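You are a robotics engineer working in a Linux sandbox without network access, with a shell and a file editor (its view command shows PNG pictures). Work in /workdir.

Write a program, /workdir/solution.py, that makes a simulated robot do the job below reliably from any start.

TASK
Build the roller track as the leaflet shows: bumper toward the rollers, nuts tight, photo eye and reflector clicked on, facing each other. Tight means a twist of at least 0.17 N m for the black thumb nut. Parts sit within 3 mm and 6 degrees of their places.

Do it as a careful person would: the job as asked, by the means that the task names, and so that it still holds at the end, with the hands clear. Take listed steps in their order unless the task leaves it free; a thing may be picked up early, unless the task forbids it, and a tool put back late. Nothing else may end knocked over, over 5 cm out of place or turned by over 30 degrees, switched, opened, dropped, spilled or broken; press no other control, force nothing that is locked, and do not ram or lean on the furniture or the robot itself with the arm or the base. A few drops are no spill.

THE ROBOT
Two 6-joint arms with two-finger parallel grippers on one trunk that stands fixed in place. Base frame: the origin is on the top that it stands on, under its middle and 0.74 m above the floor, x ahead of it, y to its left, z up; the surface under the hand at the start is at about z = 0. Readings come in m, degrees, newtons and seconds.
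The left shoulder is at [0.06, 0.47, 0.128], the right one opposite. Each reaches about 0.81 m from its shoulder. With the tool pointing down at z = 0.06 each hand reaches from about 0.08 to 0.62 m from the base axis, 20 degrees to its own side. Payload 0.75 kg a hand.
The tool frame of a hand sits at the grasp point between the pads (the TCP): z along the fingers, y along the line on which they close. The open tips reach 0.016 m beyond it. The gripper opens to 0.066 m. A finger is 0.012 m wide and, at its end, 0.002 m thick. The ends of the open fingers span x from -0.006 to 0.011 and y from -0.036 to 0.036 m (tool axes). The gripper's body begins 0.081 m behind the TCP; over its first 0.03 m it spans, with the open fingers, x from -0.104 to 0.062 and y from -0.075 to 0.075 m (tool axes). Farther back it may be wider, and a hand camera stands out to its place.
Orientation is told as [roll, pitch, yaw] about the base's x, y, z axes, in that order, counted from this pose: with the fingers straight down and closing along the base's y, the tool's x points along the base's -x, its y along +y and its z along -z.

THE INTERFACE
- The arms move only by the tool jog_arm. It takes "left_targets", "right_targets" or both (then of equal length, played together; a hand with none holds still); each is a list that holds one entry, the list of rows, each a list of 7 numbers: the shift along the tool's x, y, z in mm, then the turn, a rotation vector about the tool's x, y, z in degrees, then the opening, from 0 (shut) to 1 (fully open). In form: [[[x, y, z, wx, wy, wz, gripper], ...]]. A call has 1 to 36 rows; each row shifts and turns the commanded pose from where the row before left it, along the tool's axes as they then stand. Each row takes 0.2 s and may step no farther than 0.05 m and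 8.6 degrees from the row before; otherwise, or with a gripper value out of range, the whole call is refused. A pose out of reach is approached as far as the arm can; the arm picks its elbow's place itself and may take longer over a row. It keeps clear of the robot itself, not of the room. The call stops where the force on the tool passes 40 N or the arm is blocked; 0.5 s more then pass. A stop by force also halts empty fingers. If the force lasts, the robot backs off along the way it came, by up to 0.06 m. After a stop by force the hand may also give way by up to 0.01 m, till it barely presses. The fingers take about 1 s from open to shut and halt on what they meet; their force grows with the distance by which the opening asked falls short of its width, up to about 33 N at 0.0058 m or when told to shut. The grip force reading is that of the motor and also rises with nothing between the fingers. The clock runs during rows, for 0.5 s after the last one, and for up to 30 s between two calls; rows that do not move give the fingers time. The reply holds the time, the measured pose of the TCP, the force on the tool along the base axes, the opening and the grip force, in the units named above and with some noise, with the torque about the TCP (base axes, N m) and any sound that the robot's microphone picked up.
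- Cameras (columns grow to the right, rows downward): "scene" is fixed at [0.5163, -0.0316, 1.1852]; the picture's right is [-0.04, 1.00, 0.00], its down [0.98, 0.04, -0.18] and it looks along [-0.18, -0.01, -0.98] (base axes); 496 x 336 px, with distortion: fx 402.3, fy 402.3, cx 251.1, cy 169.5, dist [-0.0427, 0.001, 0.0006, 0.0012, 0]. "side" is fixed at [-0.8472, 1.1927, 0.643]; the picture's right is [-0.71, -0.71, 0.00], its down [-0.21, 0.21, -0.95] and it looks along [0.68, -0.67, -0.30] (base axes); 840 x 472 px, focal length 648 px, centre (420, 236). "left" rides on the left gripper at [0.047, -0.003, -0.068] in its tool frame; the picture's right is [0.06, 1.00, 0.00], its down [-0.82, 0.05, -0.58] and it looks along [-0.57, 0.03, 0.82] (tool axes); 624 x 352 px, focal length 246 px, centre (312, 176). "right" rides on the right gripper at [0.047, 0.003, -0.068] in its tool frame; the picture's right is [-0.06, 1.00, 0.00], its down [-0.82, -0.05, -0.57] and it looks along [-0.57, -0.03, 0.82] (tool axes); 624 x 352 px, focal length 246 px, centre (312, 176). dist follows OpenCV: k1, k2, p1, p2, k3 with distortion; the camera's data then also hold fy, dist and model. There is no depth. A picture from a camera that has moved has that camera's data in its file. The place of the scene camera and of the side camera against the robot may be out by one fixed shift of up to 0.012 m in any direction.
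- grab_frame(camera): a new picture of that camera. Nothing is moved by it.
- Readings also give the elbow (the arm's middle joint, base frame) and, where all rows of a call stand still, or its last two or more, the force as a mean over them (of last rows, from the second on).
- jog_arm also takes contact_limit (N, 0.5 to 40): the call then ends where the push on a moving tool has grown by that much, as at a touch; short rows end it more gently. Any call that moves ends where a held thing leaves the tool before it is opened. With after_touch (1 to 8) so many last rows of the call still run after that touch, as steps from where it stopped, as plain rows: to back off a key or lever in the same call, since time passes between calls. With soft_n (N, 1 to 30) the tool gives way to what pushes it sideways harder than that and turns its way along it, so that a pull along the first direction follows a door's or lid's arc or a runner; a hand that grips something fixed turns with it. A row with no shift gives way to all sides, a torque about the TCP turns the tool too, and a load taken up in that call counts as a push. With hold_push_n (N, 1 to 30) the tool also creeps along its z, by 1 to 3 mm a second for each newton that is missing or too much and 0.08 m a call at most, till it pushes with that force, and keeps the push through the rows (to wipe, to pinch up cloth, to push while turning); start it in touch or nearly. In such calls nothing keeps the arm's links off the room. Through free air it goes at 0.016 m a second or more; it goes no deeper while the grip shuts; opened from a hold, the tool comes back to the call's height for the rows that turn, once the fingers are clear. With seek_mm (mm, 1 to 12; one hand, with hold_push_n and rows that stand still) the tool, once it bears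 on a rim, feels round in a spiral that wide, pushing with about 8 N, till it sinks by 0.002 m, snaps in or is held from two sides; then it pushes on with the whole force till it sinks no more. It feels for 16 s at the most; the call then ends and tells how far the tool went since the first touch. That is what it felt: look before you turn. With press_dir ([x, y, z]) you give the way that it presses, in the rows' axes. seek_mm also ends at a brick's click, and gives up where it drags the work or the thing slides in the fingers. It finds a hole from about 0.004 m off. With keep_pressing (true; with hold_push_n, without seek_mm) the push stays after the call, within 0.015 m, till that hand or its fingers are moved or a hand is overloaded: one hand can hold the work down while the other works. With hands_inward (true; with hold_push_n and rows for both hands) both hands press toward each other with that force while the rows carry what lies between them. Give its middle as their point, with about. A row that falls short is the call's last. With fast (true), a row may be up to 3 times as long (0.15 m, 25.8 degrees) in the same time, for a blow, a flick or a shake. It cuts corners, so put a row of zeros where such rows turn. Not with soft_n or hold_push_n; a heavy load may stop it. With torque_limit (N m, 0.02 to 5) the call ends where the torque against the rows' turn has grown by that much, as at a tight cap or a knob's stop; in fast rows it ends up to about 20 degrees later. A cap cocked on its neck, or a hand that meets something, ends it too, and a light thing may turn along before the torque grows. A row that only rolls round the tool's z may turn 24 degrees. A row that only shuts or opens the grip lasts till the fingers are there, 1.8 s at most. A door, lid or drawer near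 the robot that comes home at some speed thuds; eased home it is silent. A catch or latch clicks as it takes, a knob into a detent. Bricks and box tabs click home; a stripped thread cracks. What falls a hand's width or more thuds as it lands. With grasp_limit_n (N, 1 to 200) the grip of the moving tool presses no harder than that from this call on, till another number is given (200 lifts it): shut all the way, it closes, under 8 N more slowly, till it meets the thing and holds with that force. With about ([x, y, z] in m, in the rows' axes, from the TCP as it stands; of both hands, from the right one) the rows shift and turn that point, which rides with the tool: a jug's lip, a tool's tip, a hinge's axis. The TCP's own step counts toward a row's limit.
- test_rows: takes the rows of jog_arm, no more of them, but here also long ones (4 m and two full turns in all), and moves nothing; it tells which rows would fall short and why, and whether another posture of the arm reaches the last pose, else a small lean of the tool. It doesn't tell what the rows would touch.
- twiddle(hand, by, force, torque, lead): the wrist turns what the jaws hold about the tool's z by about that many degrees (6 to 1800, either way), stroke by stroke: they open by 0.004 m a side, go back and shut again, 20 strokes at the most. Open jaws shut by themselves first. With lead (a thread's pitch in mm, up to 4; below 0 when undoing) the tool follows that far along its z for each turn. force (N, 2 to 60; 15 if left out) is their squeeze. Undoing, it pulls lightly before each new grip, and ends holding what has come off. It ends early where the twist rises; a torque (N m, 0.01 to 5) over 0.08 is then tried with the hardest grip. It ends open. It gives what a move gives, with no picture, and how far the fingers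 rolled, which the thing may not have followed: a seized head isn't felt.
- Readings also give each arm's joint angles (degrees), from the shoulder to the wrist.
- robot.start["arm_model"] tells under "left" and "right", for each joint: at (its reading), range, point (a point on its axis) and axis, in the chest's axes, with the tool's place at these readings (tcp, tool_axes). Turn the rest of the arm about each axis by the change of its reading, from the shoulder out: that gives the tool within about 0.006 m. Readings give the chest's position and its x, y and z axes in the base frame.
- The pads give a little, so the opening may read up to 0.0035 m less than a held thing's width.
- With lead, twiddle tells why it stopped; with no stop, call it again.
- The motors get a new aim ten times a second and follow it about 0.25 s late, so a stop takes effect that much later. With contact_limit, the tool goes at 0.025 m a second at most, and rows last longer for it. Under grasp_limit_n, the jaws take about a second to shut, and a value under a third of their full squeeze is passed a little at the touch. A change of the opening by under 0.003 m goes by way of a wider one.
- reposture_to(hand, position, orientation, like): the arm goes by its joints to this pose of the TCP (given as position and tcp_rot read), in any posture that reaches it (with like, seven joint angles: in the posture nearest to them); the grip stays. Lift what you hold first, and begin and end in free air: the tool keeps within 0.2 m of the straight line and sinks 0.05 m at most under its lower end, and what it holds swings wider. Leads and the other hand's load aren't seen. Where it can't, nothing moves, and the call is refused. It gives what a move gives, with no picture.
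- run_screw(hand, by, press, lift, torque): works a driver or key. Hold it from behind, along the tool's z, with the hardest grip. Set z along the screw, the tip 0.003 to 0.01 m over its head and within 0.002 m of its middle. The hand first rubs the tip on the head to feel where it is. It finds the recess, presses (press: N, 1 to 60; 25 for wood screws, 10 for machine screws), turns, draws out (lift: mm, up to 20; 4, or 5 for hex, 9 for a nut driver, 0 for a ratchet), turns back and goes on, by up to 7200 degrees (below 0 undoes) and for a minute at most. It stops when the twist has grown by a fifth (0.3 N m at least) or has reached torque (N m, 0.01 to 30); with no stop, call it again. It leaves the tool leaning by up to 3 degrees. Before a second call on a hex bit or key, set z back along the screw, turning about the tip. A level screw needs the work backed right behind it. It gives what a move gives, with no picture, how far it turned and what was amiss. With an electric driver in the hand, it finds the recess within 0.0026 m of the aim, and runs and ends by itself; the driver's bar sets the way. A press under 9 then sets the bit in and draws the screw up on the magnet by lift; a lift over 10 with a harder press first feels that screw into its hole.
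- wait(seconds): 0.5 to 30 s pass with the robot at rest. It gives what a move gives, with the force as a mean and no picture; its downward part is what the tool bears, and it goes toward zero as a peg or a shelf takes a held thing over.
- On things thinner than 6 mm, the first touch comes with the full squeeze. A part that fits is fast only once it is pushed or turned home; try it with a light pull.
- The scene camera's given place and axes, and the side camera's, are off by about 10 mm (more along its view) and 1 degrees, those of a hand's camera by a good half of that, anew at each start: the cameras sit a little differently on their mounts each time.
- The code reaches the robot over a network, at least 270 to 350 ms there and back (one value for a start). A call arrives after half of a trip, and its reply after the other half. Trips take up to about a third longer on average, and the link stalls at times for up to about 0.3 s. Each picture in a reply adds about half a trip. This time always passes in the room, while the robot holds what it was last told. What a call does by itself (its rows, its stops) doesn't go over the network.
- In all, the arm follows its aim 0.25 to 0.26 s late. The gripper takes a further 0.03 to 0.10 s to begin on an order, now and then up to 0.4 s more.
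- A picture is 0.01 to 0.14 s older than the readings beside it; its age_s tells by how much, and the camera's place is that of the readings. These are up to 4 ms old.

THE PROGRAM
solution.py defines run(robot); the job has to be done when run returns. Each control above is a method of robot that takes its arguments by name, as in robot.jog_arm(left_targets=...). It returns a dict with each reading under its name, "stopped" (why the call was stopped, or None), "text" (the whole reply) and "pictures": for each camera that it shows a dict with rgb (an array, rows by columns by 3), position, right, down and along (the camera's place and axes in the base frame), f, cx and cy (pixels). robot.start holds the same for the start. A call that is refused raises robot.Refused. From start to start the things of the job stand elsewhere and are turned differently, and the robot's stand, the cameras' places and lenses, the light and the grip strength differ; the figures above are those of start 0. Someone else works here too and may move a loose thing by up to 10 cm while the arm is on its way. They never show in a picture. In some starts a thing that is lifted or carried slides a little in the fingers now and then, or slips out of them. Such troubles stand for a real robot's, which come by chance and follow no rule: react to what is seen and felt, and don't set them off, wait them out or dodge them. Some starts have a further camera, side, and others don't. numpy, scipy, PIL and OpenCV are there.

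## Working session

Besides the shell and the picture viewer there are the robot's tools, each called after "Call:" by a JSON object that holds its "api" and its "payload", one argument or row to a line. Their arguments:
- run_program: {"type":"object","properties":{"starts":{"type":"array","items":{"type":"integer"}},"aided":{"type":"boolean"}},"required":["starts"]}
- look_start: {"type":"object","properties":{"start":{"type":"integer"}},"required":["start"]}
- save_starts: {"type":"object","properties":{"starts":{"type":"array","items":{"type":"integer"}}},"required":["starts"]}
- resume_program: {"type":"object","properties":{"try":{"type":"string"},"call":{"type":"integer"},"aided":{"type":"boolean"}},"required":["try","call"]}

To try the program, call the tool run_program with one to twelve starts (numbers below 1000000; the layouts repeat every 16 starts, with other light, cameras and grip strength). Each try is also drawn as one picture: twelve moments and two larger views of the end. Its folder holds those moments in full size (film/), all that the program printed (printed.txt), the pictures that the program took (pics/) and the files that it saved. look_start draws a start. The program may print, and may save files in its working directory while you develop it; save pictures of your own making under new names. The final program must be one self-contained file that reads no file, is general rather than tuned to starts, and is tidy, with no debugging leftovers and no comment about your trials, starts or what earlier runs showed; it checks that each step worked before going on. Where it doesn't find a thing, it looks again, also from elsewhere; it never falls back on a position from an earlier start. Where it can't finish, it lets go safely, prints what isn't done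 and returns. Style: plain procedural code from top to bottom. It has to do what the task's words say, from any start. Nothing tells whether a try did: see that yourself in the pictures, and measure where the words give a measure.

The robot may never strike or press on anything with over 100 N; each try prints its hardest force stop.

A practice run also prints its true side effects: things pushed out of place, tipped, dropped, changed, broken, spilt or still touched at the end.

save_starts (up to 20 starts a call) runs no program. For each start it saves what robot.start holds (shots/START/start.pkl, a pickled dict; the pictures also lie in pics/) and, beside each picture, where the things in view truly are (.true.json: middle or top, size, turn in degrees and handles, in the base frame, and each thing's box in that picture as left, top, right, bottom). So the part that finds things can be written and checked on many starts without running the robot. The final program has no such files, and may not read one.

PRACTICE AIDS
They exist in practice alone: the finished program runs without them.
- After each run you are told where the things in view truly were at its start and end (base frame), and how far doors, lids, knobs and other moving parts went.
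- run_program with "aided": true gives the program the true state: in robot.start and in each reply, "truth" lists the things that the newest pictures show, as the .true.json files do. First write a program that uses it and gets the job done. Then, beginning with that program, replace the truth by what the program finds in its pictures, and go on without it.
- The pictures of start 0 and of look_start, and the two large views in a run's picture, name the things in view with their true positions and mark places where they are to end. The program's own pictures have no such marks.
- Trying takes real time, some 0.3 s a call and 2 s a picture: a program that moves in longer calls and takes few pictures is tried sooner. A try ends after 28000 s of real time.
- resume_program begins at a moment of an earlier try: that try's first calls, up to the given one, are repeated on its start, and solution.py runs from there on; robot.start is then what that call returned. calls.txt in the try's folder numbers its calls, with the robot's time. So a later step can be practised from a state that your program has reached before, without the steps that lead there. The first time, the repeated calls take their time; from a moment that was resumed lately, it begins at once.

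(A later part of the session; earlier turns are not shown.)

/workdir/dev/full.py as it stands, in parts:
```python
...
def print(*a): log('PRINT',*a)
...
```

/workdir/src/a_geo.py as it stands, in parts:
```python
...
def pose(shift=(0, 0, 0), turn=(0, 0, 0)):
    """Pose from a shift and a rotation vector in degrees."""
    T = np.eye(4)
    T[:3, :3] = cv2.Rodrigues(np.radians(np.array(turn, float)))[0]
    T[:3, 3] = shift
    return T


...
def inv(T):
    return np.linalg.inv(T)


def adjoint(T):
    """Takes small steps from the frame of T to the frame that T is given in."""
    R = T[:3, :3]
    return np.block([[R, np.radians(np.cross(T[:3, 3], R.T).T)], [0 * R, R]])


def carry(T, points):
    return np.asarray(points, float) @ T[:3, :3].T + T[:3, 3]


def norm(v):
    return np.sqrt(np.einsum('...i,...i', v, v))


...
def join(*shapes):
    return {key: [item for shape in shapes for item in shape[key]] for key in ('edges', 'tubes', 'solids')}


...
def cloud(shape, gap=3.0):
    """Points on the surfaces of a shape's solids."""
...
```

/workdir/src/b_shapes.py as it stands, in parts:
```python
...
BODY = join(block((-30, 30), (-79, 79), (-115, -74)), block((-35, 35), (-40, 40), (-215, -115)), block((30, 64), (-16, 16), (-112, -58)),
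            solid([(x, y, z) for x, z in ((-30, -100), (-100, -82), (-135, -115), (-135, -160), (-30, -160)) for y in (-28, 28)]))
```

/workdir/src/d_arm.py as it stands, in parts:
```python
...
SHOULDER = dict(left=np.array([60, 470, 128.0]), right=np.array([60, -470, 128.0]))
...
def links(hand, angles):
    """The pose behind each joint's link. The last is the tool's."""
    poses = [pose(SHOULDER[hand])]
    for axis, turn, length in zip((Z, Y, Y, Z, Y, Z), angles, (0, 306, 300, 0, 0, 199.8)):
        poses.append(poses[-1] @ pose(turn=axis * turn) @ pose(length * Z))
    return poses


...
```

View /workdir/v/a.png

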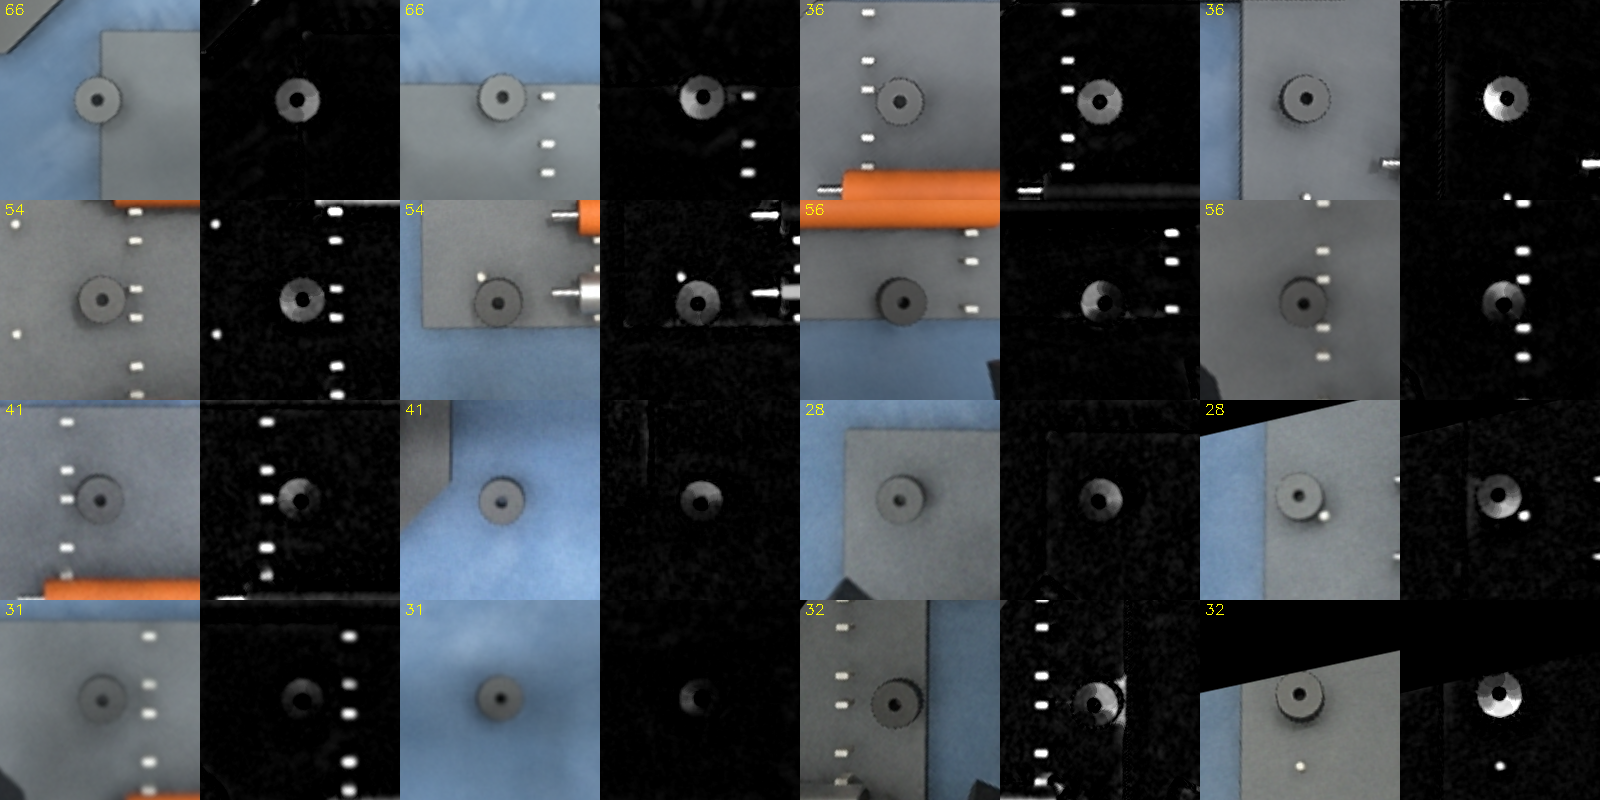

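```bash
cd /workdir && cat tools/plot.py && cat > dev/fric.py <<'E'
import numpy as np,glob,sys,cv2
np.set_printoptions(precision=2,suppress=True,linewidth=220)
rows=[]
for fn in sorted(glob.glob('/workdir/runs/021_start*/moves.txt')):
    for l in open(fn):
        f=l.split(); v=np.array(f[6:],float)
        rows.append((fn[-12:-10],f[2],f[3],int(f[4]),int(f[5]),v))
from collections import Counter
print(Counter(r[2] for r in rows))
im=np.full((800,1500,3),255,np.uint8)
for j in range(6):
    P=[]
    for r in rows:
        if r[2] in('follow<hold_at','follow<bring_over','follow<take','follow<let_go'):
            b,a0,a1,rd,sag=r[5][:30].reshape(5,6)
            d=(rd-b)[j]
            if abs(d)>0.3 and np.sign(d)==np.sign((a1-a0)[j]):
                q=np.radians(rd)
                tau=[rd[0]*(1 if r[1]=='left' else -1),306*np.sin(q[1])*1.5+300*np.sin(q[1]+q[2]),300*np.sin(q[1]+q[2])+60*np.sin(q[1]+q[2]+q[4]),rd[3],np.degrees(q[1]+q[2]+q[4]),rd[5]][j]
                P.append((tau,(rd-a1)[j],d>0,r[2]=='follow<hold_at'))
    P=np.array(P); lo,hi=P[:,0].min(),P[:,0].max(); ym=2.6 if j in(1,2,4) else 1
    ox,oy=500*(j%3),400*(j//3)
    for y in np.arange(-2.5,2.6,.5):
        if abs(y)<ym: cv2.line(im,(ox+10,int(oy+200-y/ym*190)),(ox+490,int(oy+200-y/ym*190)),(200,200,200) if y else (0,0,0))
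    cv2.putText(im,f'j{j} {lo:.0f}..{hi:.0f}',(ox+15,oy+20),0,.6,(0,0,0))
    for t,y,d,h in P: cv2.circle(im,(int(ox+10+(t-lo)/(hi-lo)*480),int(oy+200-np.clip(y/ym,-1,1)*190)),3 if h else 2,(0,0,255) if d else (255,0,0),1 if h else -1)
cv2.imwrite('v/a.png',im)
E
python dev/fric.py
```

```text
import numpy as np,cv2
def plot(series,w=320,h=260,title='',lines=True):
    im=np.full((h,w,3),255,np.uint8); A=np.vstack([np.c_[s[0],s[1]] for s in series]); lo,hi=A.min(0),A.max(0); hi=hi+1e-9
    f=lambda x,y:(int(30+(x-lo[0])/(hi[0]-lo[0])*(w-40)),int(h-20-(y-lo[1])/(hi[1]-lo[1])*(h-40)))
    cv2.line(im,f(lo[0],0),f(hi[0],0),(200,200,200)); cv2.line(im,f(0,lo[1]),f(0,hi[1]),(200,200,200))
    for s,c in zip(series,[(255,0,0),(0,0,255),(0,150,0),(0,0,0),(200,0,200),(0,160,160)]):
        P=[f(x,y) for x,y in zip(s[0],s[1])]
        for p in P: cv2.circle(im,p,2,c,-1)
        if lines and len(s)==2:
            for a,b in zip(P,P[1:]): cv2.line(im,a,b,c)
    cv2.putText(im,f'{title} y[{lo[1]:.2f},{hi[1]:.2f}] x[{lo[0]:.1f},{hi[0]:.1f}]',(2,12),0,.4,(0,0,0)); return im
Counter({'follow<travel': 478, 'follow<hold_at': 430, 'follow<close_on': 191, 'follow<thread_in': 161, 'set_grip<draw_back': 108, 'set_grip<close_on': 90, 'set_grip<let_go': 88, 'follow<let_go': 88, 'follow<bring_over': 75, 'follow<take': 71, 'follow<push_home': 67, 'set_grip<tighten': 32, 'follow<draw_back': 31, 'follow<tighten': 18, 'roll_wrist<tighten': 14, 'follow<pass_across': 4, 'follow<set_down': 2})
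```

View /workdir/v/a.png

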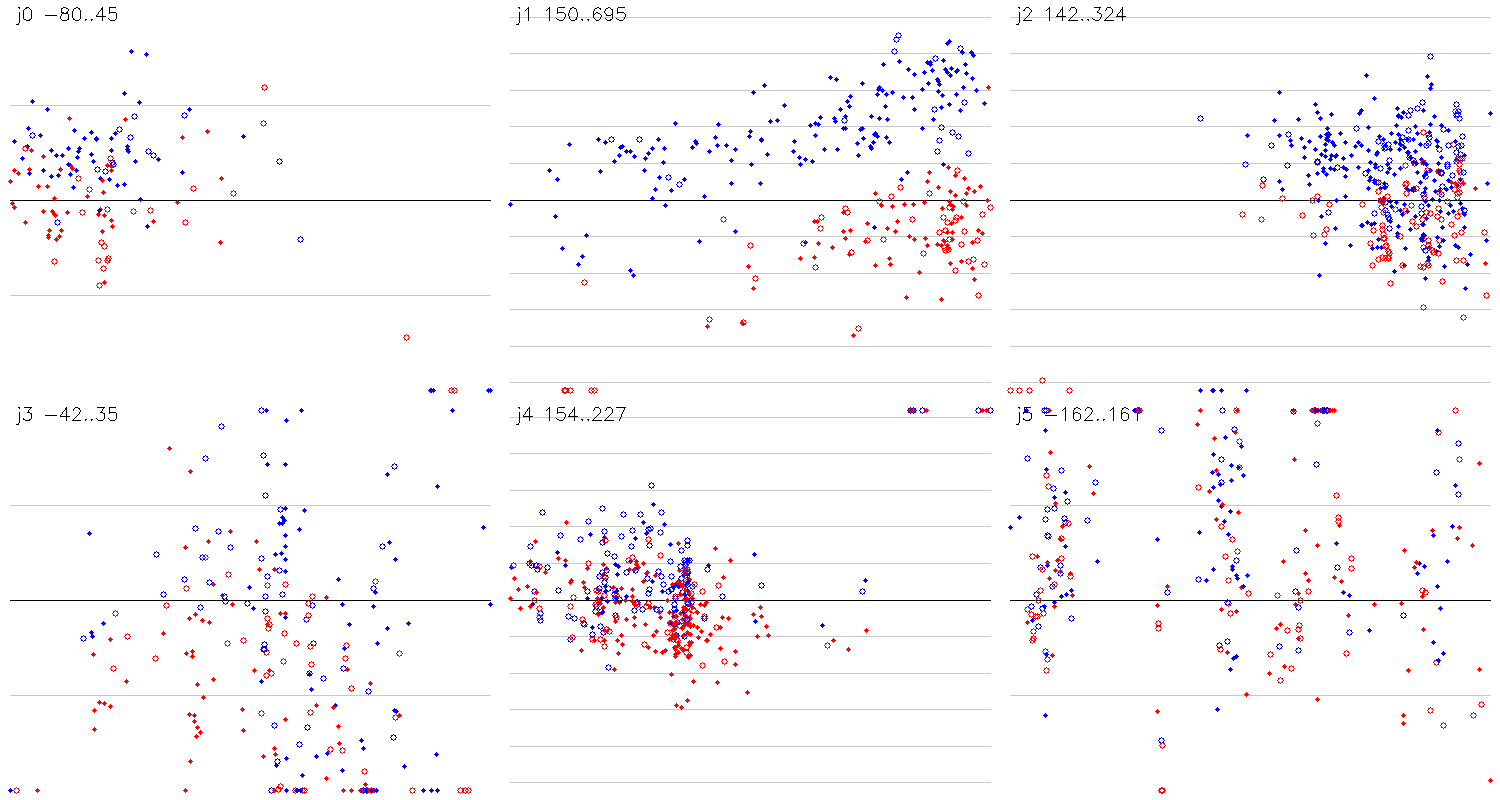

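```bash
cd /workdir && head -12 tools/dv.py && cat > dev/fric2.py <<'E'
import numpy as np,glob,sys,cv2
src=''.join(open(f).read() for f in sorted(glob.glob('/workdir/src/*.py'))); exec(src)
np.set_printoptions(precision=2,suppress=True,linewidth=220)
D=[];seg=-1;segs=[]
for fn in sorted(glob.glob('/workdir/runs/021_start*/moves.txt')):
    last={};cur={}
    for l in open(fn):
        f=l.split(); v=np.array(f[6:],float); h=f[2]; b,a0,a1,rd,sag=v[:30].reshape(5,6)
        if h not in last or np.abs(last[h]-a0).max()>0.01: seg+=1; cur[h]=seg; segs.append((fn[-12:-10],h,f[0]))
        last[h]=a1
        if f[3] in('follow<hold_at','follow<bring_over','follow<take','follow<let_go') and np.abs(rd-a1).max()<5:
            D.append((cur[h],h,f[3],b,a0,a1,rd,int(f[5])))
def jac(h,q):
    L=links(h,q); return np.array([adjoint(T)@np.r_[0,0,0,ax] for T,ax in zip(L,(Z,Y,Y,Z,Y,Z))]).T,L
A=[];y=[];J_=[];K=[];NG=6*4
def taus(h,q):
    Jm,L=jac(h,q); P=[T[:3,3] for T in L]
    return Jm,L
for s,h,who,b,a0,a1,rd,hd in D:
    Jm,L=jac(h,rd); Ji=np.linalg.inv(Jm); q=np.radians(rd)
    tip=np.sin(np.arccos(np.clip(-L[-1][2,2],-1,1)))*np.sign(L[-1][:2,2]@np.array([np.cos(q[0]),np.sin(q[0])]))
    t=[0,(306*np.sin(q[1])*1.5+300*np.sin(q[1]+q[2])+60*tip)/600,(300*np.sin(q[1]+q[2])+100*tip)/300,0,tip,0]
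    for j in range(6):
        d=(rd-b)[j]
        if abs(d)>0.35 and np.sign(d)==np.sign((a1-a0)[j]):
            row=np.zeros(NG+6*(seg+1)); row[4*j:4*j+4]=[1,t[j],-np.sign(d),-np.sign(d)*abs(t[j])]
            row[NG+6*s:NG+6*s+6]=Ji[j]@adjoint(pose((300,0,200))); A.append(row); y.append((rd-a1)[j]); J_.append(j); K.append((s,who))
A=np.array(A);y=np.array(y);J_=np.array(J_)
for useE in (0,1):
    w=np.ones(len(y))/0.2
    prior=np.r_[np.ones(NG)*0.1,np.tile(1/np.array([6,6,6,.7,.7,.7]),seg+1)*(1 if useE else 1e4)]
    for it in range(5):
        x=np.linalg.lstsq(np.vstack([A*w[:,None],np.diag(prior)]),np.r_[y*w,0*prior],rcond=None)[0]; r=y-A@x
        sd=np.array([1.48*np.median(np.abs(r[J_==j])) for j in range(6)]); w=1/sd[J_]/np.sqrt(1+(r/sd[J_]/2.5)**2)
    print(useE,'sd',sd,'n',np.bincount(J_)); print(x[:NG].reshape(6,4))
for s in range(seg+1):
    n=sum(k[0]==s for k in K)
    if n>25: print(segs[s],n,x[NG+6*s:NG+6*s+6])
for who in set(k[1] for k in K):
    m=np.array([k[1]==who for k in K]); print(who,[ (round(float(np.mean(r[m&(J_==j)])),2),round(float(np.std(r[m&(J_==j)])),2)) for j in range(6)])
E
python dev/fric2.py
```

```text
import os; os.environ['OPENBLAS_NUM_THREADS']='1'
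import glob,pickle,sys,time,json
import numpy as np, cv2
np.set_printoptions(precision=2,suppress=True,linewidth=170)
for _f in sorted(glob.glob('/workdir/src/*.py')): exec(compile(open(_f).read(),_f,'exec'))
def draw(pic,items,s=2,gamma=0.7,others=()):
    im=cv2.resize((255*(pic['rgb']/255.)**gamma).astype(np.uint8),None,fx=s,fy=s,interpolation=cv2.INTER_CUBIC)
    for it in items:
        shape,T=it[:2]; col=it[2] if len(it)>2 else (255,0,0)
        f=outline(pic,shape,T,others)
        if len(f)==0: continue
        for p in project(pic,carry(inv(pic['pose'])@T,f[:,:3])):
0 sd [0.16 0.44 0.56 0.51 0.41 0.44] n [118 283 386 203 377 247]
[[ 0.12 -0.    0.13  0.  ]
 [-1.14  1.57  0.71  0.17]
 [ 0.65 -0.59  1.28 -0.99]
 [-0.27  0.    0.17 -0.  ]
 [-0.05  0.64  0.26 -0.34]
 [ 0.21 -0.    0.09 -0.  ]]
1 sd [0.08 0.18 0.41 0.2  0.27 0.23] n [118 283 386 203 377 247]
[[ 0.02  0.    0.1   0.  ]
 [-0.14  1.17  0.18  0.66]
 [ 0.21  0.27  0.86 -0.57]
 [-0.06 -0.    0.08  0.  ]
 [-0.01  0.14  0.21 -0.25]
 [ 0.02  0.    0.06  0.  ]]
('54', 'left', '1') 111 [ 0.43  0.38  6.22 -0.77 -0.55  0.04]
('54', 'right', '2') 192 [-1.31  1.73  8.27  0.61 -0.5  -0.16]
('56', 'left', '1') 189 [-2.21 -0.12  9.2  -1.02 -0.8  -0.23]
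('58', 'left', '1') 31 [ 1.01 -1.06  3.23 -0.04 -0.79 -0.1 ]
('58', 'right', '2') 112 [-0.57  0.3   3.67  0.13 -0.95  0.18]
('58', 'left', '228') 32 [ 0.41 -1.73  2.71  0.21 -0.64 -0.2 ]
('58', 'right', '232') 109 [-2.06 -0.19 12.12  0.3  -2.59  0.17]
('59', 'left', '1') 120 [-0.19  1.43  9.19 -0.93 -0.65 -0.18]
('59', 'right', '2') 341 [ 0.14  0.73 10.26  0.85 -0.89 -0.05]
('62', 'left', '1') 48 [-0.   -1.14  8.7  -0.94 -0.72 -0.1 ]
('62', 'right', '144') 27 [-1.51 -1.03  5.31  0.25 -0.73 -0.04]
('66', 'left', '1') 83 [ 1.47 -0.97  9.63 -0.94 -0.82 -0.01]
('66', 'right', '2') 191 [ 0.2   1.67  5.43  0.77 -0.74  0.01]
follow<hold_at [(-0.0, 0.1), (0.03, 0.2), (0.02, 0.35), (0.01, 0.19), (0.05, 0.27), (-0.01, 0.24)]
follow<let_go [(0.0, 0.07), (-0.03, 0.17), (0.25, 0.32), (-0.03, 0.18), (-0.12, 0.21), (0.07, 0.25)]
follow<bring_over [(-0.01, 0.1), (-0.01, 0.27), (-0.51, 0.37), (0.08, 0.22), (0.13, 0.33), (-0.08, 0.31)]
follow<take [(nan, nan), (0.07, 0.21), (0.14, 0.3), (-0.06, 0.16), (-0.03, 0.25), (0.08, 0.31)]
numpy/_core/fromnumeric.py:3860: RuntimeWarning: Mean of empty slice.
  return _methods._mean(a, axis=axis, dtype=dtype,
numpy/_core/_methods.py:144: RuntimeWarning: invalid value encountered in scalar divide
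  ret = ret.dtype.type(ret / rcount)
numpy/_core/_methods.py:222: RuntimeWarning: Degrees of freedom <= 0 for slice
  ret = _var(a, axis=axis, dtype=dtype, out=out, ddof=ddof,
numpy/_core/_methods.py:180: RuntimeWarning: invalid value encountered in divide
  arrmean = um.true_divide(arrmean, div, out=arrmean,
numpy/_core/_methods.py:214: RuntimeWarning: invalid value encountered in scalar divide
  ret = ret.dtype.type(ret / rcount)
```

```bash
cd /workdir && grep -h "^\[.*  > " runs/021_start*/log.txt | sed 's/.*open [0-9.]* [0-9.-]*//' | sed 's/[0-9.]\+/N/g' | cut -c1-150 | sort | uniq -c | sort -rn | head -20; grep -n "robot's body" runs/021_start*/log.txt | cut -c1-260 | head; awk '$1>=462 && $1<=471' runs/021_start66/moves.txt | cut -d' ' -f1-6,19-30; grep -h PRINT runs/021_start*/log.txt | sed 's/^[^]]*] //' | sort | uniq -c | sort -rn
```

```text
     29  stops so far: N
     26  right hand out of reach, approached as far as the arm can: row N (row N: the arm would meet the robot's body; short by N m and N degrees) / stops so 
      8  stopped in row N (right hand): the torque grew by the amount asked; the commanded pose is now the measured one
      7  right hand out of reach, approached as far as the arm can: row N (row N: the arm would meet the robot's body; short by N m and N degrees)
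      2  stopped in row N (right hand): the held thing left the tool; the commanded pose is now the measured one
runs/021_start66/log.txt:462:[464 1041s]   > jog_arm {} F [0.7, -1.5, 4.1] M [0.23, 0.13, 0.03] open 0.056 0.2 right hand out of reach, approached as far as the arm can: row 30 (row 30: the arm would meet the robot's body; short by 0.018 m and 0.0 degrees)
runs/021_start66/log.txt:465:[466 1043s]   > jog_arm {} F [0.9, -2.9, 3.9] M [0.18, 0.19, 0.17] open 0.033 0.0 right hand out of reach, approached as far as the arm can: row 2 (row 2: the arm would meet the robot's body; short by 0.012 m and 0.0 degrees)
runs/021_start66/log.txt:466:[467 1044s]   > jog_arm {} F [2.2, -2.9, 6.1] M [0.1, 0.29, 0.21] open 0.0328 0.1 right hand out of reach, approached as far as the arm can: row 1 (row 1: the arm would meet the robot's body; short by 0.021 m and 1.0 degrees)
runs/021_start66/log.txt:467:[468 1045s]   > jog_arm {} F [3.0, -2.5, 8.1] M [0.08, 0.3, 0.26] open 0.0328 0.1 right hand out of reach, approached as far as the arm can: row 1 (row 1: the arm would meet the robot's body; short by 0.026 m and 1.0 degrees)
runs/021_start66/log.txt:468:[469 1046s]   > jog_arm {} F [2.4, -3.4, 7.1] M [0.03, 0.32, 0.31] open 0.0328 0.1 right hand out of reach, approached as far as the arm can: row 1 (row 1: the arm would meet the robot's body; short by 0.027 m and 1.0 degrees)
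runs/021_start66/log.txt:469:[470 1047s]   > jog_arm {} F [1.2, -2.8, 6.9] M [0.08, 0.32, 0.3] open 0.0328 0.1 right hand out of reach, approached as far as the arm can: row 1 (row 1: the arm would meet the robot's body; short by 0.026 m and 1.0 degrees)
runs/021_start66/log.txt:471:[471 1048s]   > jog_arm {} F [2.7, -3.1, 6.0] M [0.06, 0.33, 0.29] open 0.0328 0.1 right hand out of reach, approached as far as the arm can: row 1 (row 1: the arm would meet the robot's body; short by 0.008 m and 1.0 degrees)
runs/021_start66/log.txt:476:[478 1066s]   > jog_arm {} F [-0.3, 2.3, -5.7] M [-0.14, -0.17, -0.07] open 0.056 0.2 right hand out of reach, approached as far as the arm can: row 5 (row 5: the arm would meet the robot's body; short by 0.004 m and 0.0 degrees) /
runs/021_start66/log.txt:477:[478 1066s] PRINT fit the nut: stopped in row 6 (right hand): the arm was blocked (arm near the robot's body); the commanded pose is now the measured one
runs/021_start66/log.txt:482:[482 1079s]   > jog_arm {} F [1.9, -0.7, 4.8] M [0.29, 0.12, 0.01] open 0.056 0.1 right hand out of reach, approached as far as the arm can: row 4 (row 4: the arm would meet the robot's body; short by 0.022 m and 0.0 degrees) / sto
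462 1023.8 right follow<travel 28 0 26.873 -4.807 105.014 25.269 105.92 40.329 27.049 -4.588 105.378 24.959 105.234 39.447
464 1041.1 right follow<travel 31 0 -37.497 12.812 134.065 28.828 78.342 -140.112 -37.296 4.04 131.243 28.889 88.911 -135.648
466 1042.8 right follow<close_on 7 0 -29.296 13.865 140.394 36.852 71.993 -141.766 -36.674 5.742 132.881 29.577 86.278 -136.528
467 1043.9 right follow<hold_at 2 0 -29.296 13.865 140.394 36.852 71.993 -141.766 -35.22 6.813 134.378 30.571 83.852 -137.316
468 1044.9 right follow<hold_at 2 0 -29.296 13.865 140.394 36.852 71.993 -141.766 -35.065 7.065 134.565 30.852 83.361 -137.35
469 1046.0 right follow<hold_at 2 0 -29.296 13.865 140.394 36.852 71.993 -141.766 -35.044 7.097 134.589 30.871 83.307 -137.368
470 1047.0 right follow<hold_at 2 0 -29.296 13.865 140.394 36.852 71.993 -141.766 -35.038 7.095 134.622 30.877 83.278 -137.381
471 1048.1 right follow<close_on 11 0 -26.26 15.873 142.737 40.22 67.757 -143.449 -35.017 7.085 134.633 30.893 83.269 -137.37
     14 PRINT fit the nut: no grip suits the nut
      9 PRINT fit the nut: the fingers missed the nut
      8 PRINT tighten the nut: a nut is not to be seen on its stud
      7 PRINT fit the strip: the strip does not go in
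      7 PRINT fit the steel roller: the fingers missed the steel roller
      4 PRINT fit the steel roller: the bed is not where it was
      3 PRINT fit the steel roller: the steel roller does not sit in its place
      3 PRINT fit the nut: the nut is not where it was
      2 PRINT fit the steel roller: the steel roller slipped out of the fingers
      2 PRINT fit the orange roller: the orange roller does not sit in its place
      1 PRINT fit the strip: the strip is not where it was
      1 PRINT fit the strip: the strip has turned in the fingers
      1 PRINT fit the strip: the fingers missed the strip
      1 PRINT fit the steel roller: stopped in row 1 (right hand): the held thing left the tool; the commanded pose is now the measured one
      1 PRINT fit the nut: there is no room to grip the nut
      1 PRINT fit the nut: stopped in row 6 (right hand): the arm was blocked (arm near the robot's body); the commanded pose is now the measured one
      1 PRINT fit the end stop: the end stop does not go in
      1 PRINT Not done: tighten the nut; tighten the nut; tighten the nut; tighten the nut; fit the reflector; fit the photo eye
      1 PRINT Not done: fit the strip; fit the strip; fit the steel roller; fit the steel roller; fit the steel roller; fit the steel roller; fit the steel roller; fit the steel roller; fit the orange roller; fit the orange roller; fit the end stop; fit the rail; fit the rail; fit the nut; fit the nut; fit the nut; fit the nut; tighten the nut; tighten the nut; tighten the nut; tighten the nut; fit the reflector; fit the photo eye
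      1 PRINT Not done: fit the steel roller; fit the steel roller; fit the steel roller; fit the steel roller; fit the steel roller; fit the orange roller; fit the orange roller; fit the end stop; fit the rail; fit the rail; fit the nut; fit the nut; fit the nut; fit the nut; tighten the nut; tighten the nut; tighten the nut; tighten the nut; fit the reflector; fit the photo eye
      1 PRINT Not done: fit the nut; fit the nut; tighten the nut; tighten the nut; tighten the nut; tighten the nut; fit the reflector; fit the photo eye
      1 PRINT Not done: fit the nut; fit the nut; fit the nut; fit the nut; tighten the nut; tighten the nut; tighten the nut; tighten the nut; fit the reflector; fit the photo eye
      1 PRINT Not done: fit the nut; fit the nut; fit the nut; fit the nut; tighten the nut; tighten the nut; tighten the nut; tighten the nut; fit the photo eye; fit the reflector
```

```bash
cd /workdir && cat > /tmp/a.py <<'E'
exec(open('tools/dv.py').read())
import glob
seen=set()
for l in open('runs/021_start66/moves.txt'):
    f=l.split()
    if int(f[0])>=464:
        v=np.array(f[6:],float); b,a0,a1,r,sag=v[:30].reshape(5,6)
        if np.abs(r-a1).max()>4:
            k=tuple(r.round(-0))
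            if k in seen: continue
            seen.add(k); L=links('right',r); T=L[-1]
            P=[carry(T,z*Z)-SHOULDER['right']*[1,1,0] for z in (0,-70,-130,-200)]
            B=carry(T,cloud(BODY,6))-SHOULDER['right']*[1,1,0]; kk=norm(B[:,:2]).argmin()
            print(f[0],r.round(0),*[f'{norm(p[:2]):.0f}/{p[2]:.0f}' for p in P],'body',norm(B[kk,:2]).round(),B[kk,2].round(), 'cam',(lambda p:(norm(p[:2]).round(),p[2].round()))(carry(T,[47,0,-68])-SHOULDER['right']*[1,1,0]))
E
python /tmp/a.py; grep -n "" runs/021_start56/log.txt | sed -n '60,130p' | cut -c1-200
```

```text
464 [ -37.    4.  131.   29.   89. -136.] 147/94 166/138 193/176 233/220 body 94.0 182.0 cam (np.float64(169.0), np.float64(102.0))
466 [ -37.    6.  133.   30.   86. -137.] 146/83 163/127 190/164 229/207 body 91.0 171.0 cam (np.float64(165.0), np.float64(91.0))
467 [ -35.    7.  134.   31.   84. -137.] 145/74 160/118 186/155 224/198 body 89.0 158.0 cam (np.float64(161.0), np.float64(81.0))
468 [ -35.    7.  135.   31.   83. -137.] 146/73 161/116 186/153 224/197 body 89.0 156.0 cam (np.float64(161.0), np.float64(80.0))
472 [ -36.    7.  134.   30.   84. -137.] 145/75 161/118 186/156 225/199 body 89.0 163.0 cam (np.float64(161.0), np.float64(82.0))
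473 [ -35.    7.  134.   30.   84. -137.] 145/73 160/117 185/154 224/198 body 88.0 157.0 cam (np.float64(161.0), np.float64(81.0))
474 [ -35.    7.  135.   31.   84. -138.] 146/73 160/117 186/154 224/197 body 88.0 156.0 cam (np.float64(161.0), np.float64(80.0))
475 [ -45.    4.  116.   25.  106. -135.] 168/162 201/206 236/243 281/287 body 135.0 249.0 cam (np.float64(211.0), np.float64(170.0))
478 [ -39.   -0.  129.   28.   96. -134.] 143/122 164/165 192/203 233/246 body 92.0 209.0 cam (np.float64(168.0), np.float64(129.0))
482 [ -38.    5.  131.   29.   90. -137.] 143/95 163/137 192/174 233/217 body 92.0 182.0 cam (np.float64(166.0), np.float64(101.0))
484 [ -38.    5.  132.   28.   89. -137.] 143/93 163/136 192/172 233/215 body 92.0 180.0 cam (np.float64(166.0), np.float64(99.0))
485 [ -36.    7.  134.   31.   85. -138.] 143/76 159/118 185/154 225/196 body 88.0 163.0 cam (np.float64(160.0), np.float64(81.0))
487 [ -36.    8.  134.   31.   85. -138.] 143/75 159/117 185/153 225/195 body 87.0 162.0 cam (np.float64(159.0), np.float64(80.0))
489 [ -36.    8.  135.   31.   85. -138.] 143/75 159/117 185/153 225/195 body 87.0 162.0 cam (np.float64(159.0), np.float64(80.0))
490 [ -36.    8.  134.   31.   85. -139.] 144/75 160/117 186/153 225/195 body 88.0 162.0 cam (np.float64(160.0), np.float64(80.0))
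491 [ -36.    8.  135.   31.   84. -139.] 143/74 159/116 185/152 225/194 body 87.0 161.0 cam (np.float64(159.0), np.float64(79.0))
493 [ -45.    3.  116.   25.  107. -135.] 163/164 197/207 232/244 278/287 body 132.0 250.0 cam (np.float64(207.0), np.float64(170.0))
498 [-24.   2. 135.  31.  79.  51.] 156/73 166/123 184/165 214/215 body 91.0 141.0 cam (np.float64(174.0), np.float64(152.0))
499 [-24.   4. 138.  32.  74.  49.] 151/54 159/104 177/147 207/197 body 84.0 120.0 cam (np.float64(169.0), np.float64(133.0))
501 [-23.   4. 138.  32.  74.  49.] 150/53 159/103 177/146 207/196 body 83.0 119.0 cam (np.float64(169.0), np.float64(132.0))
504 [-24.   4. 138.  32.  75.  49.] 150/54 159/104 177/147 207/197 body 83.0 120.0 cam (np.float64(168.0), np.float64(133.0))
507 [-31.  -2. 125.  27.  94.  53.] 161/127 181/177 206/219 241/269 body 108.0 219.0 cam (np.float64(182.0), np.float64(206.0))
512 [-23.   0. 136.  31.  78.  52.] 156/73 164/124 181/168 210/219 body 88.0 142.0 cam (np.float64(173.0), np.float64(153.0))
513 [-23.   2. 137.  31.  76.  52.] 152/63 161/114 178/158 207/209 body 85.0 130.0 cam (np.float64(171.0), np.float64(142.0))
521 [-30.  -4. 122.  27.  97.  56.] 166/147 185/198 209/242 243/293 body 111.0 240.0 cam (np.float64(186.0), np.float64(227.0))
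526 [-23.  -0. 136.  31.  78.  53.] 155/73 164/125 181/169 209/220 body 88.0 140.0 cam (np.float64(173.0), np.float64(153.0))
527 [-23.   3. 138.  31.  74.  51.] 150/54 158/105 176/149 205/200 body 82.0 122.0 cam (np.float64(169.0), np.float64(134.0))
532 [-23.   3. 138.  31.  75.  51.] 149/56 158/107 176/151 205/203 body 82.0 124.0 cam (np.float64(168.0), np.float64(136.0))
535 [-30.  -4. 125.  26.  94.  55.] 159/131 179/182 203/226 237/278 body 105.0 224.0 cam (np.float64(180.0), np.float64(211.0))
60:[79 190s]   p33 STRIP m0.71 n321 [-0.01 -0.01 -0.35 -0.16  0.48  0.03] sd [0.2 0.3 0.2 0.9 0.2 0.1] 0.0s
61:[79 190s]   p33 BED m0.65 n300 [ 0.1  -0.04 -0.11  0.02 -0.    0.  ] sd [0.3 0.2 0.4 0.3 0.2 0.2] 0.0s
62:[79 190s] down [ 1.02  0.56 48.75  1.02  1.32 48.45]
63:[81 198s]   p34 STRIP m0.75 n307 [ 0.37 -0.01  1.78  0.23 -2.62 -0.07] sd [0.3 0.3 0.3 0.9 0.2 0.1] 0.0s
64:[81 198s]   p34 BED m0.67 n223 [-0.11 -0.13  0.02  0.02 -0.    0.02] sd [0.4 0.7 0.7 0.2 0.3 0.2] 0.0s
65:[81 198s] wiggled [ 5.32 -2.52 37.27  5.   -4.54 48.73]
66:[83 200s]   p35 STRIP m0.74 n307 [ 0.06  0.03 -0.04  0.09  0.    0.  ] sd [0.3 0.3 0.3 0.9 0.2 0.1] 0.0s
67:[83 200s]   p35 BED m0.65 n243 [ 0.04  0.13 -0.06  0.04 -0.03  0.03] sd [0.7 0.8 0.9 0.3 0.3 0.3] 0.0s
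68:[85 203s]   hold_at True [-2.8 -5.1  3.1] [-0.6 -0.3  1.6] [-0.5 -0.2  1.9]
69:[85 203s] hover True [ 0.18 -0.25 52.91  0.17 -0.54 53.9 ]
70:[87 205s]   p36 STRIP m0.75 n307 [-0.1  -0.01 -0.04 -0.    0.21  0.02] sd [0.2 0.3 0.3 0.9 0.2 0.1] 0.0s
71:[87 205s]   p36 BED m0.67 n220 [-0.13 -0.03 -0.19  0.05 -0.02  0.02] sd [0.7 0.9 0.9 0.2 0.3 0.3] 0.0s
72:[87 205s] down [ 0.84  0.33 48.53  0.84  0.42 48.35]
73:[89 213s]   p37 STRIP m0.74 n288 [ 0.42 -0.06  2.41 -0.15 -3.25 -0.04] sd [0.2 0.3 0.3 0.9 0.2 0.1] 0.0s
74:[89 213s]   p37 BED m0.67 n203 [ 0.25 -0.19  0.02  0.   -0.04  0.04] sd [0.7 0.9 0.8 0.2 0.2 0.2] 0.0s
75:[89 213s] wiggled [ 5.53 -1.26 36.08  5.14 -3.13 48.71]
76:[91 215s]   p38 STRIP m0.73 n282 [ 0.   -0.05 -0.   -0.14 -0.04 -0.01] sd [0.3 0.3 0.3 0.8 0.2 0.1] 0.0s
77:[91 215s]   p38 BED m0.66 n248 [ 0.06 -0.03 -0.11  0.07 -0.02  0.01] sd [0.7 0.7 0.8 0.2 0.3 0.3] 0.0s
78:[94 219s]   hold_at True [-0.6 -6.9 -5. ] [ 1.5 -0.2 -0.2] [ 0.5 -0.   1.8] [ 0.4 -0.  -1.2]
79:[94 219s] hover True [ 0.02  0.35 50.84  0.02  0.27 50.52]
80:[96 221s]   p39 STRIP m0.72 n280 [-0.07 -0.03 -0.26 -0.17  0.43  0.07] sd [0.2 0.3 0.3 0.9 0.2 0.1] 0.0s
81:[96 221s]   p39 BED m0.67 n297 [ 0.4  -0.44 -0.44  0.09 -0.09  0.11] sd [0.4 0.2 0.3 0.3 0.2 0.1] 0.0s
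82:[96 221s] down [ 0.32  0.95 49.17  0.32  1.07 48.48]
83:[98 229s]   p40 STRIP m0.74 n276 [ 0.32 -0.11  1.52 -0.09 -2.11 -0.12] sd [0.2 0.3 0.2 0.8 0.2 0.1] 0.0s
84:[98 229s]   p40 BED m0.68 n190 [ 0.14 -0.13  0.04 -0.01 -0.    0.03] sd [0.7 0.8 0.8 0.2 0.3 0.2] 0.0s
85:[98 229s] wiggled [ 4.84 -1.37 40.06  4.65 -3.72 48.72]
86:[99 231s] PRINT fit the strip: the strip does not go in
87:[101 234s] PLAN strip left 0.1370363525445879 False False [358.41  -5.69 118.55] lean 2.2352947655720525 x -31.8000000000064
88:[101 234s] place 1.2355304649386722 30 lean 7.148392958229947
89:[103 236s]   p41 STRIP m0.73 n276 [ 0.12  0.03 -0.16  0.04 -0.09  0.03] sd [0.2 0.2 0.2 0.8 0.2 0.1] 0.0s
90:[103 236s]   p41 BED m0.60 n438 [-0.44  0.67  0.57 -0.01  0.03 -0.01] sd [0.2 0.1 0.3 0.3 0.1 0.1] 0.0s
91:[105 238s]   p42 STRIP m0.73 n276 [-0.04 -0.04  0.05 -0.1   0.05 -0.01] sd [0.2 0.3 0.2 0.9 0.2 0.1] 0.0s
92:[105 238s]   p42 BED m0.61 n234 [-0.01 -0.07 -0.15  0.01  0.01  0.01] sd [0.4 0.5 0.6 0.3 0.3 0.2] 0.0s
93:[107 241s]   hold_at True [-0.2 -0.6  6.1] [-0.4  0.5  1.7] [0.3 0.  0.4]
94:[107 241s] hover True [-0.01  0.2  53.04 -0.02  0.3  52.4 ]
95:[109 243s]   p43 STRIP m0.75 n279 [-0.1  -0.05 -0.22 -0.28  0.45  0.06] sd [0.2 0.2 0.2 0.8 0.2 0.1] 0.0s
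96:[109 243s]   p43 BED m0.72 n297 [ 0.08  0.07 -0.08 -0.01  0.    0.03] sd [0.3 0.1 0.3 0.3 0.2 0.1] 0.0s
97:[109 243s] down [ 0.76  0.7  48.5   0.76  0.81 48.11]
98:[111 251s]   p44 STRIP m0.73 n272 [ 0.23 -0.1   0.91 -0.02 -1.36 -0.08] sd [0.2 0.3 0.2 0.9 0.2 0.1] 0.0s
99:[111 251s]   p44 BED m0.67 n187 [ 0.19 -0.11  0.01 -0.02  0.    0.04] sd [0.7 0.9 0.9 0.2 0.2 0.2] 0.0s
100:[111 251s] wiggled [ 5.33 -1.79 42.14  5.23 -3.66 48.21]
101:[113 253s]   p45 STRIP m0.70 n271 [-0.02 -0.01  0.02 -0.01 -0.01 -0.01] sd [0.2 0.3 0.3 0.9 0.2 0.1] 0.0s
102:[113 253s]   p45 BED m0.65 n228 [-0.26 -0.1  -0.14  0.04  0.   -0.08] sd [0.6 0.8 1.  0.3 0.3 0.2] 0.0s
103:[118 260s]   hold_at False [-1.7 -6.6  9.5] [-1.1 -2.   1.9] [-0.2 -0.7 -0.2] [-0.9 -0.  -1.3] [ 0.2  0.8 -1.1] [ 1.4 -0.8 -1.1]
104:[118 260s] hover False [ 0.82  1.34 50.87  0.82  1.19 51.4 ]
105:[120 261s]   p46 STRIP m0.62 n275 [-0.59 -0.02  0.11  0.1   1.32  0.23] sd [0.2 0.4 0.3 1.1 0.2 0.1] 0.0s
106:[120 261s]   p46 STRIP m0.66 n276 [ 0.01  0.29 -0.64  0.43  0.71  0.08] sd [0.2 0.3 0.3 0.9 0.2 0.1] 0.1s
107:[120 261s]   p46 BED m0.71 n315 [ 0.06  0.16  0.21 -0.02 -0.01 -0.01] sd [0.4 0.1 0.3 0.3 0.2 0.1] 0.0s
108:[120 261s] down [ 0.99  1.33 48.12  0.99  1.56 48.1 ]
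109:[122 270s]   p47 STRIP m0.73 n264 [ 0.26 -0.21  1.95  0.   -2.42 -0.17] sd [0.2 0.3 0.2 0.9 0.2 0.1] 0.0s
110:[122 270s]   p47 BED m0.63 n186 [ 0.24 -0.05 -0.12  0.02  0.    0.03] sd [0.4 0.6 0.7 0.3 0.3 0.2] 0.0s
111:[122 270s] wiggled [ 5.55 -1.94 38.01  5.2  -6.43 49.26]
112:[124 272s]   p48 STRIP m0.72 n264 [ 0.02 -0.03 -0.04 -0.09 -0.02 -0.01] sd [0.2 0.3 0.2 0.8 0.2 0.1] 0.0s
113:[124 272s]   p48 BED m0.62 n203 [ 0.46 -0.15 -0.17  0.02  0.01  0.02] sd [0.5 0.9 1.  0.3 0.4 0.3] 0.0s
114:[127 276s]   hold_at True [-5.9 -6.1  7.5] [ 0.3 -1.1  2. ] [ 1.2 -0.2  2.5] [0.4 0.3 0.2]
115:[127 276s] hover True [-0.29  0.29 52.3  -0.29  0.46 52.19]
116:[129 277s]   p49 STRIP m0.73 n264 [-0.05 -0.01 -0.2  -0.18  0.25  0.05] sd [0.2 0.3 0.2 0.8 0.2 0.1] 0.0s
117:[129 277s]   p49 BED m0.70 n296 [-0.17 -0.25 -0.16  0.01 -0.01  0.07] sd [0.3 0.1 0.3 0.2 0.2 0.1] 0.0s
118:[129 277s] down [ 0.07  0.69 48.57  0.07  0.74 48.29]
119:[131 286s]   p50 STRIP m0.76 n253 [ 0.33  0.27  1.17 -0.08 -1.73  0.35] sd [0.2 0.3 0.2 0.8 0.2 0.1] 0.0s
120:[131 286s]   p50 BED m0.67 n185 [ 0.03 -0.12 -0.07  0.    0.02  0.02] sd [0.6 0.9 0.9 0.2 0.3 0.2] 0.0s
121:[131 286s] wiggled [ 5.16 -2.09 40.14  4.99 -1.68 48.56]
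122:[132 288s] PRINT fit the strip: the strip does not go in
123:[134 291s] PLAN strip left 0.14186324217623544 False False [356.65  -2.29 121.15] lean 2.2773266248053736 x -31.8000000000064
124:[134 291s] place 2.1613221579109423 24 lean 11.298760596542317
125:[136 298s]   p51 STRIP m0.72 n253 [-0.11 -0.02  0.13  0.15  0.09 -0.02] sd [0.2 0.3 0.2 0.9 0.3 0.1] 0.0s
126:[136 298s]   p51 BED m0.64 n644 [-0.31 -0.55 -0.06  0.02  0.09 -0.12] sd [0.1 0.1 0.3 0.3 0.2 0.1] 0.0s
127:[138 301s]   p52 STRIP m0.81 n253 [-0.06 -0.03  0.04 -0.01  0.11  0.01] sd [0.2 0.2 0.2 0.8 0.2 0.1] 0.0s
128:[138 301s]   p52 BED m0.66 n613 [-0.05  0.46  0.21  0.02  0.13 -0.05] sd [0.1 0.1 0.3 0.3 0.2 0.1] 0.0s
129:[139 302s]   hold_at True [-1.4 -0.2 -0.3] [-0.2 -0.4  1.1]
130:[139 302s] hover True [ 0.37 -0.23 53.12  0.38 -0.09 52.65]
```

```bash
cd /workdir && sed -n '38,58p' runs/021_start56/log.txt | cut -c1-200; cat dev/inhand.py; cat tools/show.py; sed -n 12,40p tools/dv.py
```

```text
[61 136s]   stock strip 0.55 0.52 0.16 0.06
[61 136s]   stock end stop 0.55 0.10 0.09
[61 136s]   stock orange roller 0.44 0.39 0.05 0.05
[61 136s]   stock steel roller 0.35 0.35 0.30 0.28 0.27 0.11 0.07 0.07
[61 136s]   stock photo eye 0.45
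[61 136s]   stock nut 0.72 0.72 0.66 0.66 0.64 0.63
[61 136s]   stock reflector 0.39 0.18 0.16
[61 136s] PLAN strip left 0.48776464472133013 False False [347.79 308.06  18.2 ] lean 0.24651011841388729 x -31.8000000000064
[64 166s]   p29 STRIP m0.73 n422 [-5.53 -3.13  0.36 -0.05  0.01 -0.1 ] sd [0.2 0.3 0.4 1.1 0.2 0.1] 0.0s
[64 166s]   p29 STRIP m0.73 n526 [-0.48 -0.37 -0.03 -0.54  0.05 -0.07] sd [0.3 0.2 0.4 0.6 0.2 0.1] 0.0s
[64 166s] hold 0.0 30
[67 171s]   hold_at True [-0.1 -1.5 -0.9] [ 0.4 -1.5 -0.2] [ 0.7 -0.7  1.6]
[68 173s] at grip [ 0.25 -0.08  0.38  0.04  0.3   0.13]
[69 174s] closed 13.6 14
[71 176s]   p30 STRIP m0.78 n306 [-0.28 -0.12 -0.38 -0.13  0.08 -0.15] sd [0.2 0.3 0.2 0.8 0.2 0.1] 0.0s
[71 176s] place 0.30759945076201134 30 lean 0.2913478629058322
[73 183s]   p31 STRIP m0.70 n324 [ 0.06 -0.13 -0.04 -0.3   0.03 -0.04] sd [0.3 0.3 0.3 0.8 0.2 0.1] 0.0s
[73 183s]   p31 BED m0.64 n340 [ 0.75  0.07 -1.15  0.13 -0.11  0.08] sd [0.3 0.2 0.3 0.3 0.2 0.1] 0.0s
[75 185s]   p32 STRIP m0.72 n320 [-0.07 -0.03  0.02 -0.14 -0.    0.02] sd [0.3 0.3 0.3 0.8 0.2 0.1] 0.0s
[75 185s]   p32 BED m0.62 n317 [ 0.23 -0.12 -0.04  0.1  -0.06 -0.03] sd [0.3 0.3 0.4 0.3 0.2 0.2] 0.0s
[77 188s]   hold_at True [ 1.6  1.3 -0.3] [ 0.5  0.3 -0.7] [ 0.2  0.1 -0.6]
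exec(open('/workdir/tools/dv.py').read())
import re
for d in sorted(glob.glob('/workdir/runs/021*')):
    kind={}; cur=''
    for l in open(d+'/log.txt'):
        if '=====' in l: cur=l.split('=====')[1].split('cpu')[0].strip()[8:14]
        m=re.search(r'  p(\d+) ',l)
        if m: kind[int(m.group(1))]=cur
    last=None; line=''
    for f in sorted(glob.glob(d+'/p[0-9]*.pkl')):
        r=pickle.load(open(f,'rb')); fs=[x for x in r['fits'] if x['name'] in('ROLLER','STRIP','RAIL')]
        if not fs or r['opening']>20:
            if line: print(line); line=''
            continue
        T=r['mount']@fs[-1]['view']; ax=T[:3,0]*np.sign(T[0,0]); c=carry(T,(0,0,0 if fs[-1]['name']=='ROLLER' else 10)); c=c+ax*(3-c[0])/ax[0]
        if not line: line=f"{d[-2:]} {kind.get(r['no'],''):6s} {r['hand'][0]} p{r['no']:3d}"
        line+=f" |y{c[1]:4.1f} z{c[2]:4.1f} w{np.degrees(ax[1]):4.1f} p{np.degrees(ax[2]):3.0f}"
# show.py rundir scale cols nos... -> v/a.png  (red: fit, green: prior with -p; -n no overlay)
exec(open('/workdir/tools/dv.py').read())
A=[a for a in sys.argv[1:] if not a.startswith('-')]; d=glob.glob('/workdir/runs/'+A[0]+'*')[0]; s=float(A[1]); c=int(A[2]); ims=[]
for no in A[3:]:
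    no,*crop=no.split(':')
    r=pickle.load(open(f'{d}/p{int(no):03d}.pkl','rb')); p=prepare(r['raw']); p['pose']=np.eye(4)
    if 'mount' in r: p['fingers']=moved(fingers(r['opening']),inv(r['mount']))['solids']
    it=[(globals()[f['name']],f['view'],(255,0,0) if f['match']>.36 else (255,0,255)) for f in r['fits']]
    if '-p' in sys.argv: it=[(globals()[f['name']],f['prior'],(0,255,0)) for f in r['fits']]+it
    if '-n' in sys.argv: it=[]
    z=float(crop[2]) if crop else s; im=draw(p,it,z)
    if crop:
        w,h=int(624*s),int(352*s); u=int(np.clip(float(crop[0])*z-w/2,0,im.shape[1]-w)); v=int(np.clip(float(crop[1])*z-h/2,0,im.shape[0]-h)); im=im[v:v+h,u:u+w].copy()
    ims.append(label(im,f"{no} c{r['call']} "+' '.join(f"{f['name'][:3]}{f['match']:.2f}" for f in r['fits'][:6])))
sheet('/workdir/v/a.png',ims,c)
        for p in project(pic,carry(inv(pic['pose'])@T,f[:,:3])):
            cv2.circle(im,tuple(int(v) for v in ((p+.5)*s-.5)*16),int(8*max(1,s/2)),col,-1,cv2.LINE_AA,4)
    return im
def label(im,t): cv2.putText(im,str(t),(4,14),0,0.5,(255,255,0),1); return im
def sheet(f,ims,c):
    h=max(i.shape[0] for i in ims); w=max(i.shape[1] for i in ims)
    W=np.zeros((h*((len(ims)+c-1)//c),w*c,3),np.uint8)
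    for k,i in enumerate(ims): W[k//c*h:k//c*h+i.shape[0],k%c*w:k%c*w+i.shape[1]]=i
    cv2.imwrite(f,W[:,:,::-1])
MOUNT0={h:frame(np.array([s*.0600,.9982,0]),np.array([-.574,s*.0345,.818]),[47,-s*3,-68]) for h,s in(('left',1),('right',-1))}
def rpy(a): return Rotation.from_euler('xyz',a,degrees=True).as_matrix()@np.diag([-1.,1,-1])
def stpose(st,h):
    T=np.eye(4); T[:3,:3]=rpy(st[h+'_tcp_rot']); T[:3,3]=np.array(st[h+'_position'])*1000; return T
def load(f):
    L=pickle.load(open(f,'rb')); P=[]; M={}
    for l in L:
        p=prepare(l['pic']); p.update(cam=l['cam'],tag=l['tag'],st=l['st'],truth=l.get('truth')); P.append(p)
        h=l['cam']
        if h in MOUNT0:
            p['opening']=l['st'][h+'_opening']*1000
            if h not in M:
                p['pose']=MOUNT0[h]
                b=max((track(p,finger_edges(p['opening']),pose((0,0,z)),np.diag([4,3,3,.4,.4,.4])) for z in(-10,-5,0,5,10)),key=lambda f:f['match'])
                M[h]=inv(b['pose'])@MOUNT0[h]; print(h,'mount',unstep(b['pose']),b['match'])
            p['mount']=M[h]; p['tool']=p['read']@inv(MOUNT0[h]); p['pose']=p['tool']@M[h]
            p['fingers']=moved(fingers(p['opening']),inv(M[h]))['solids']
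    return P
def wspread(T,centre,mm,deg):
    "spread in shape frame for world-axis shifts and turns about centre"
```

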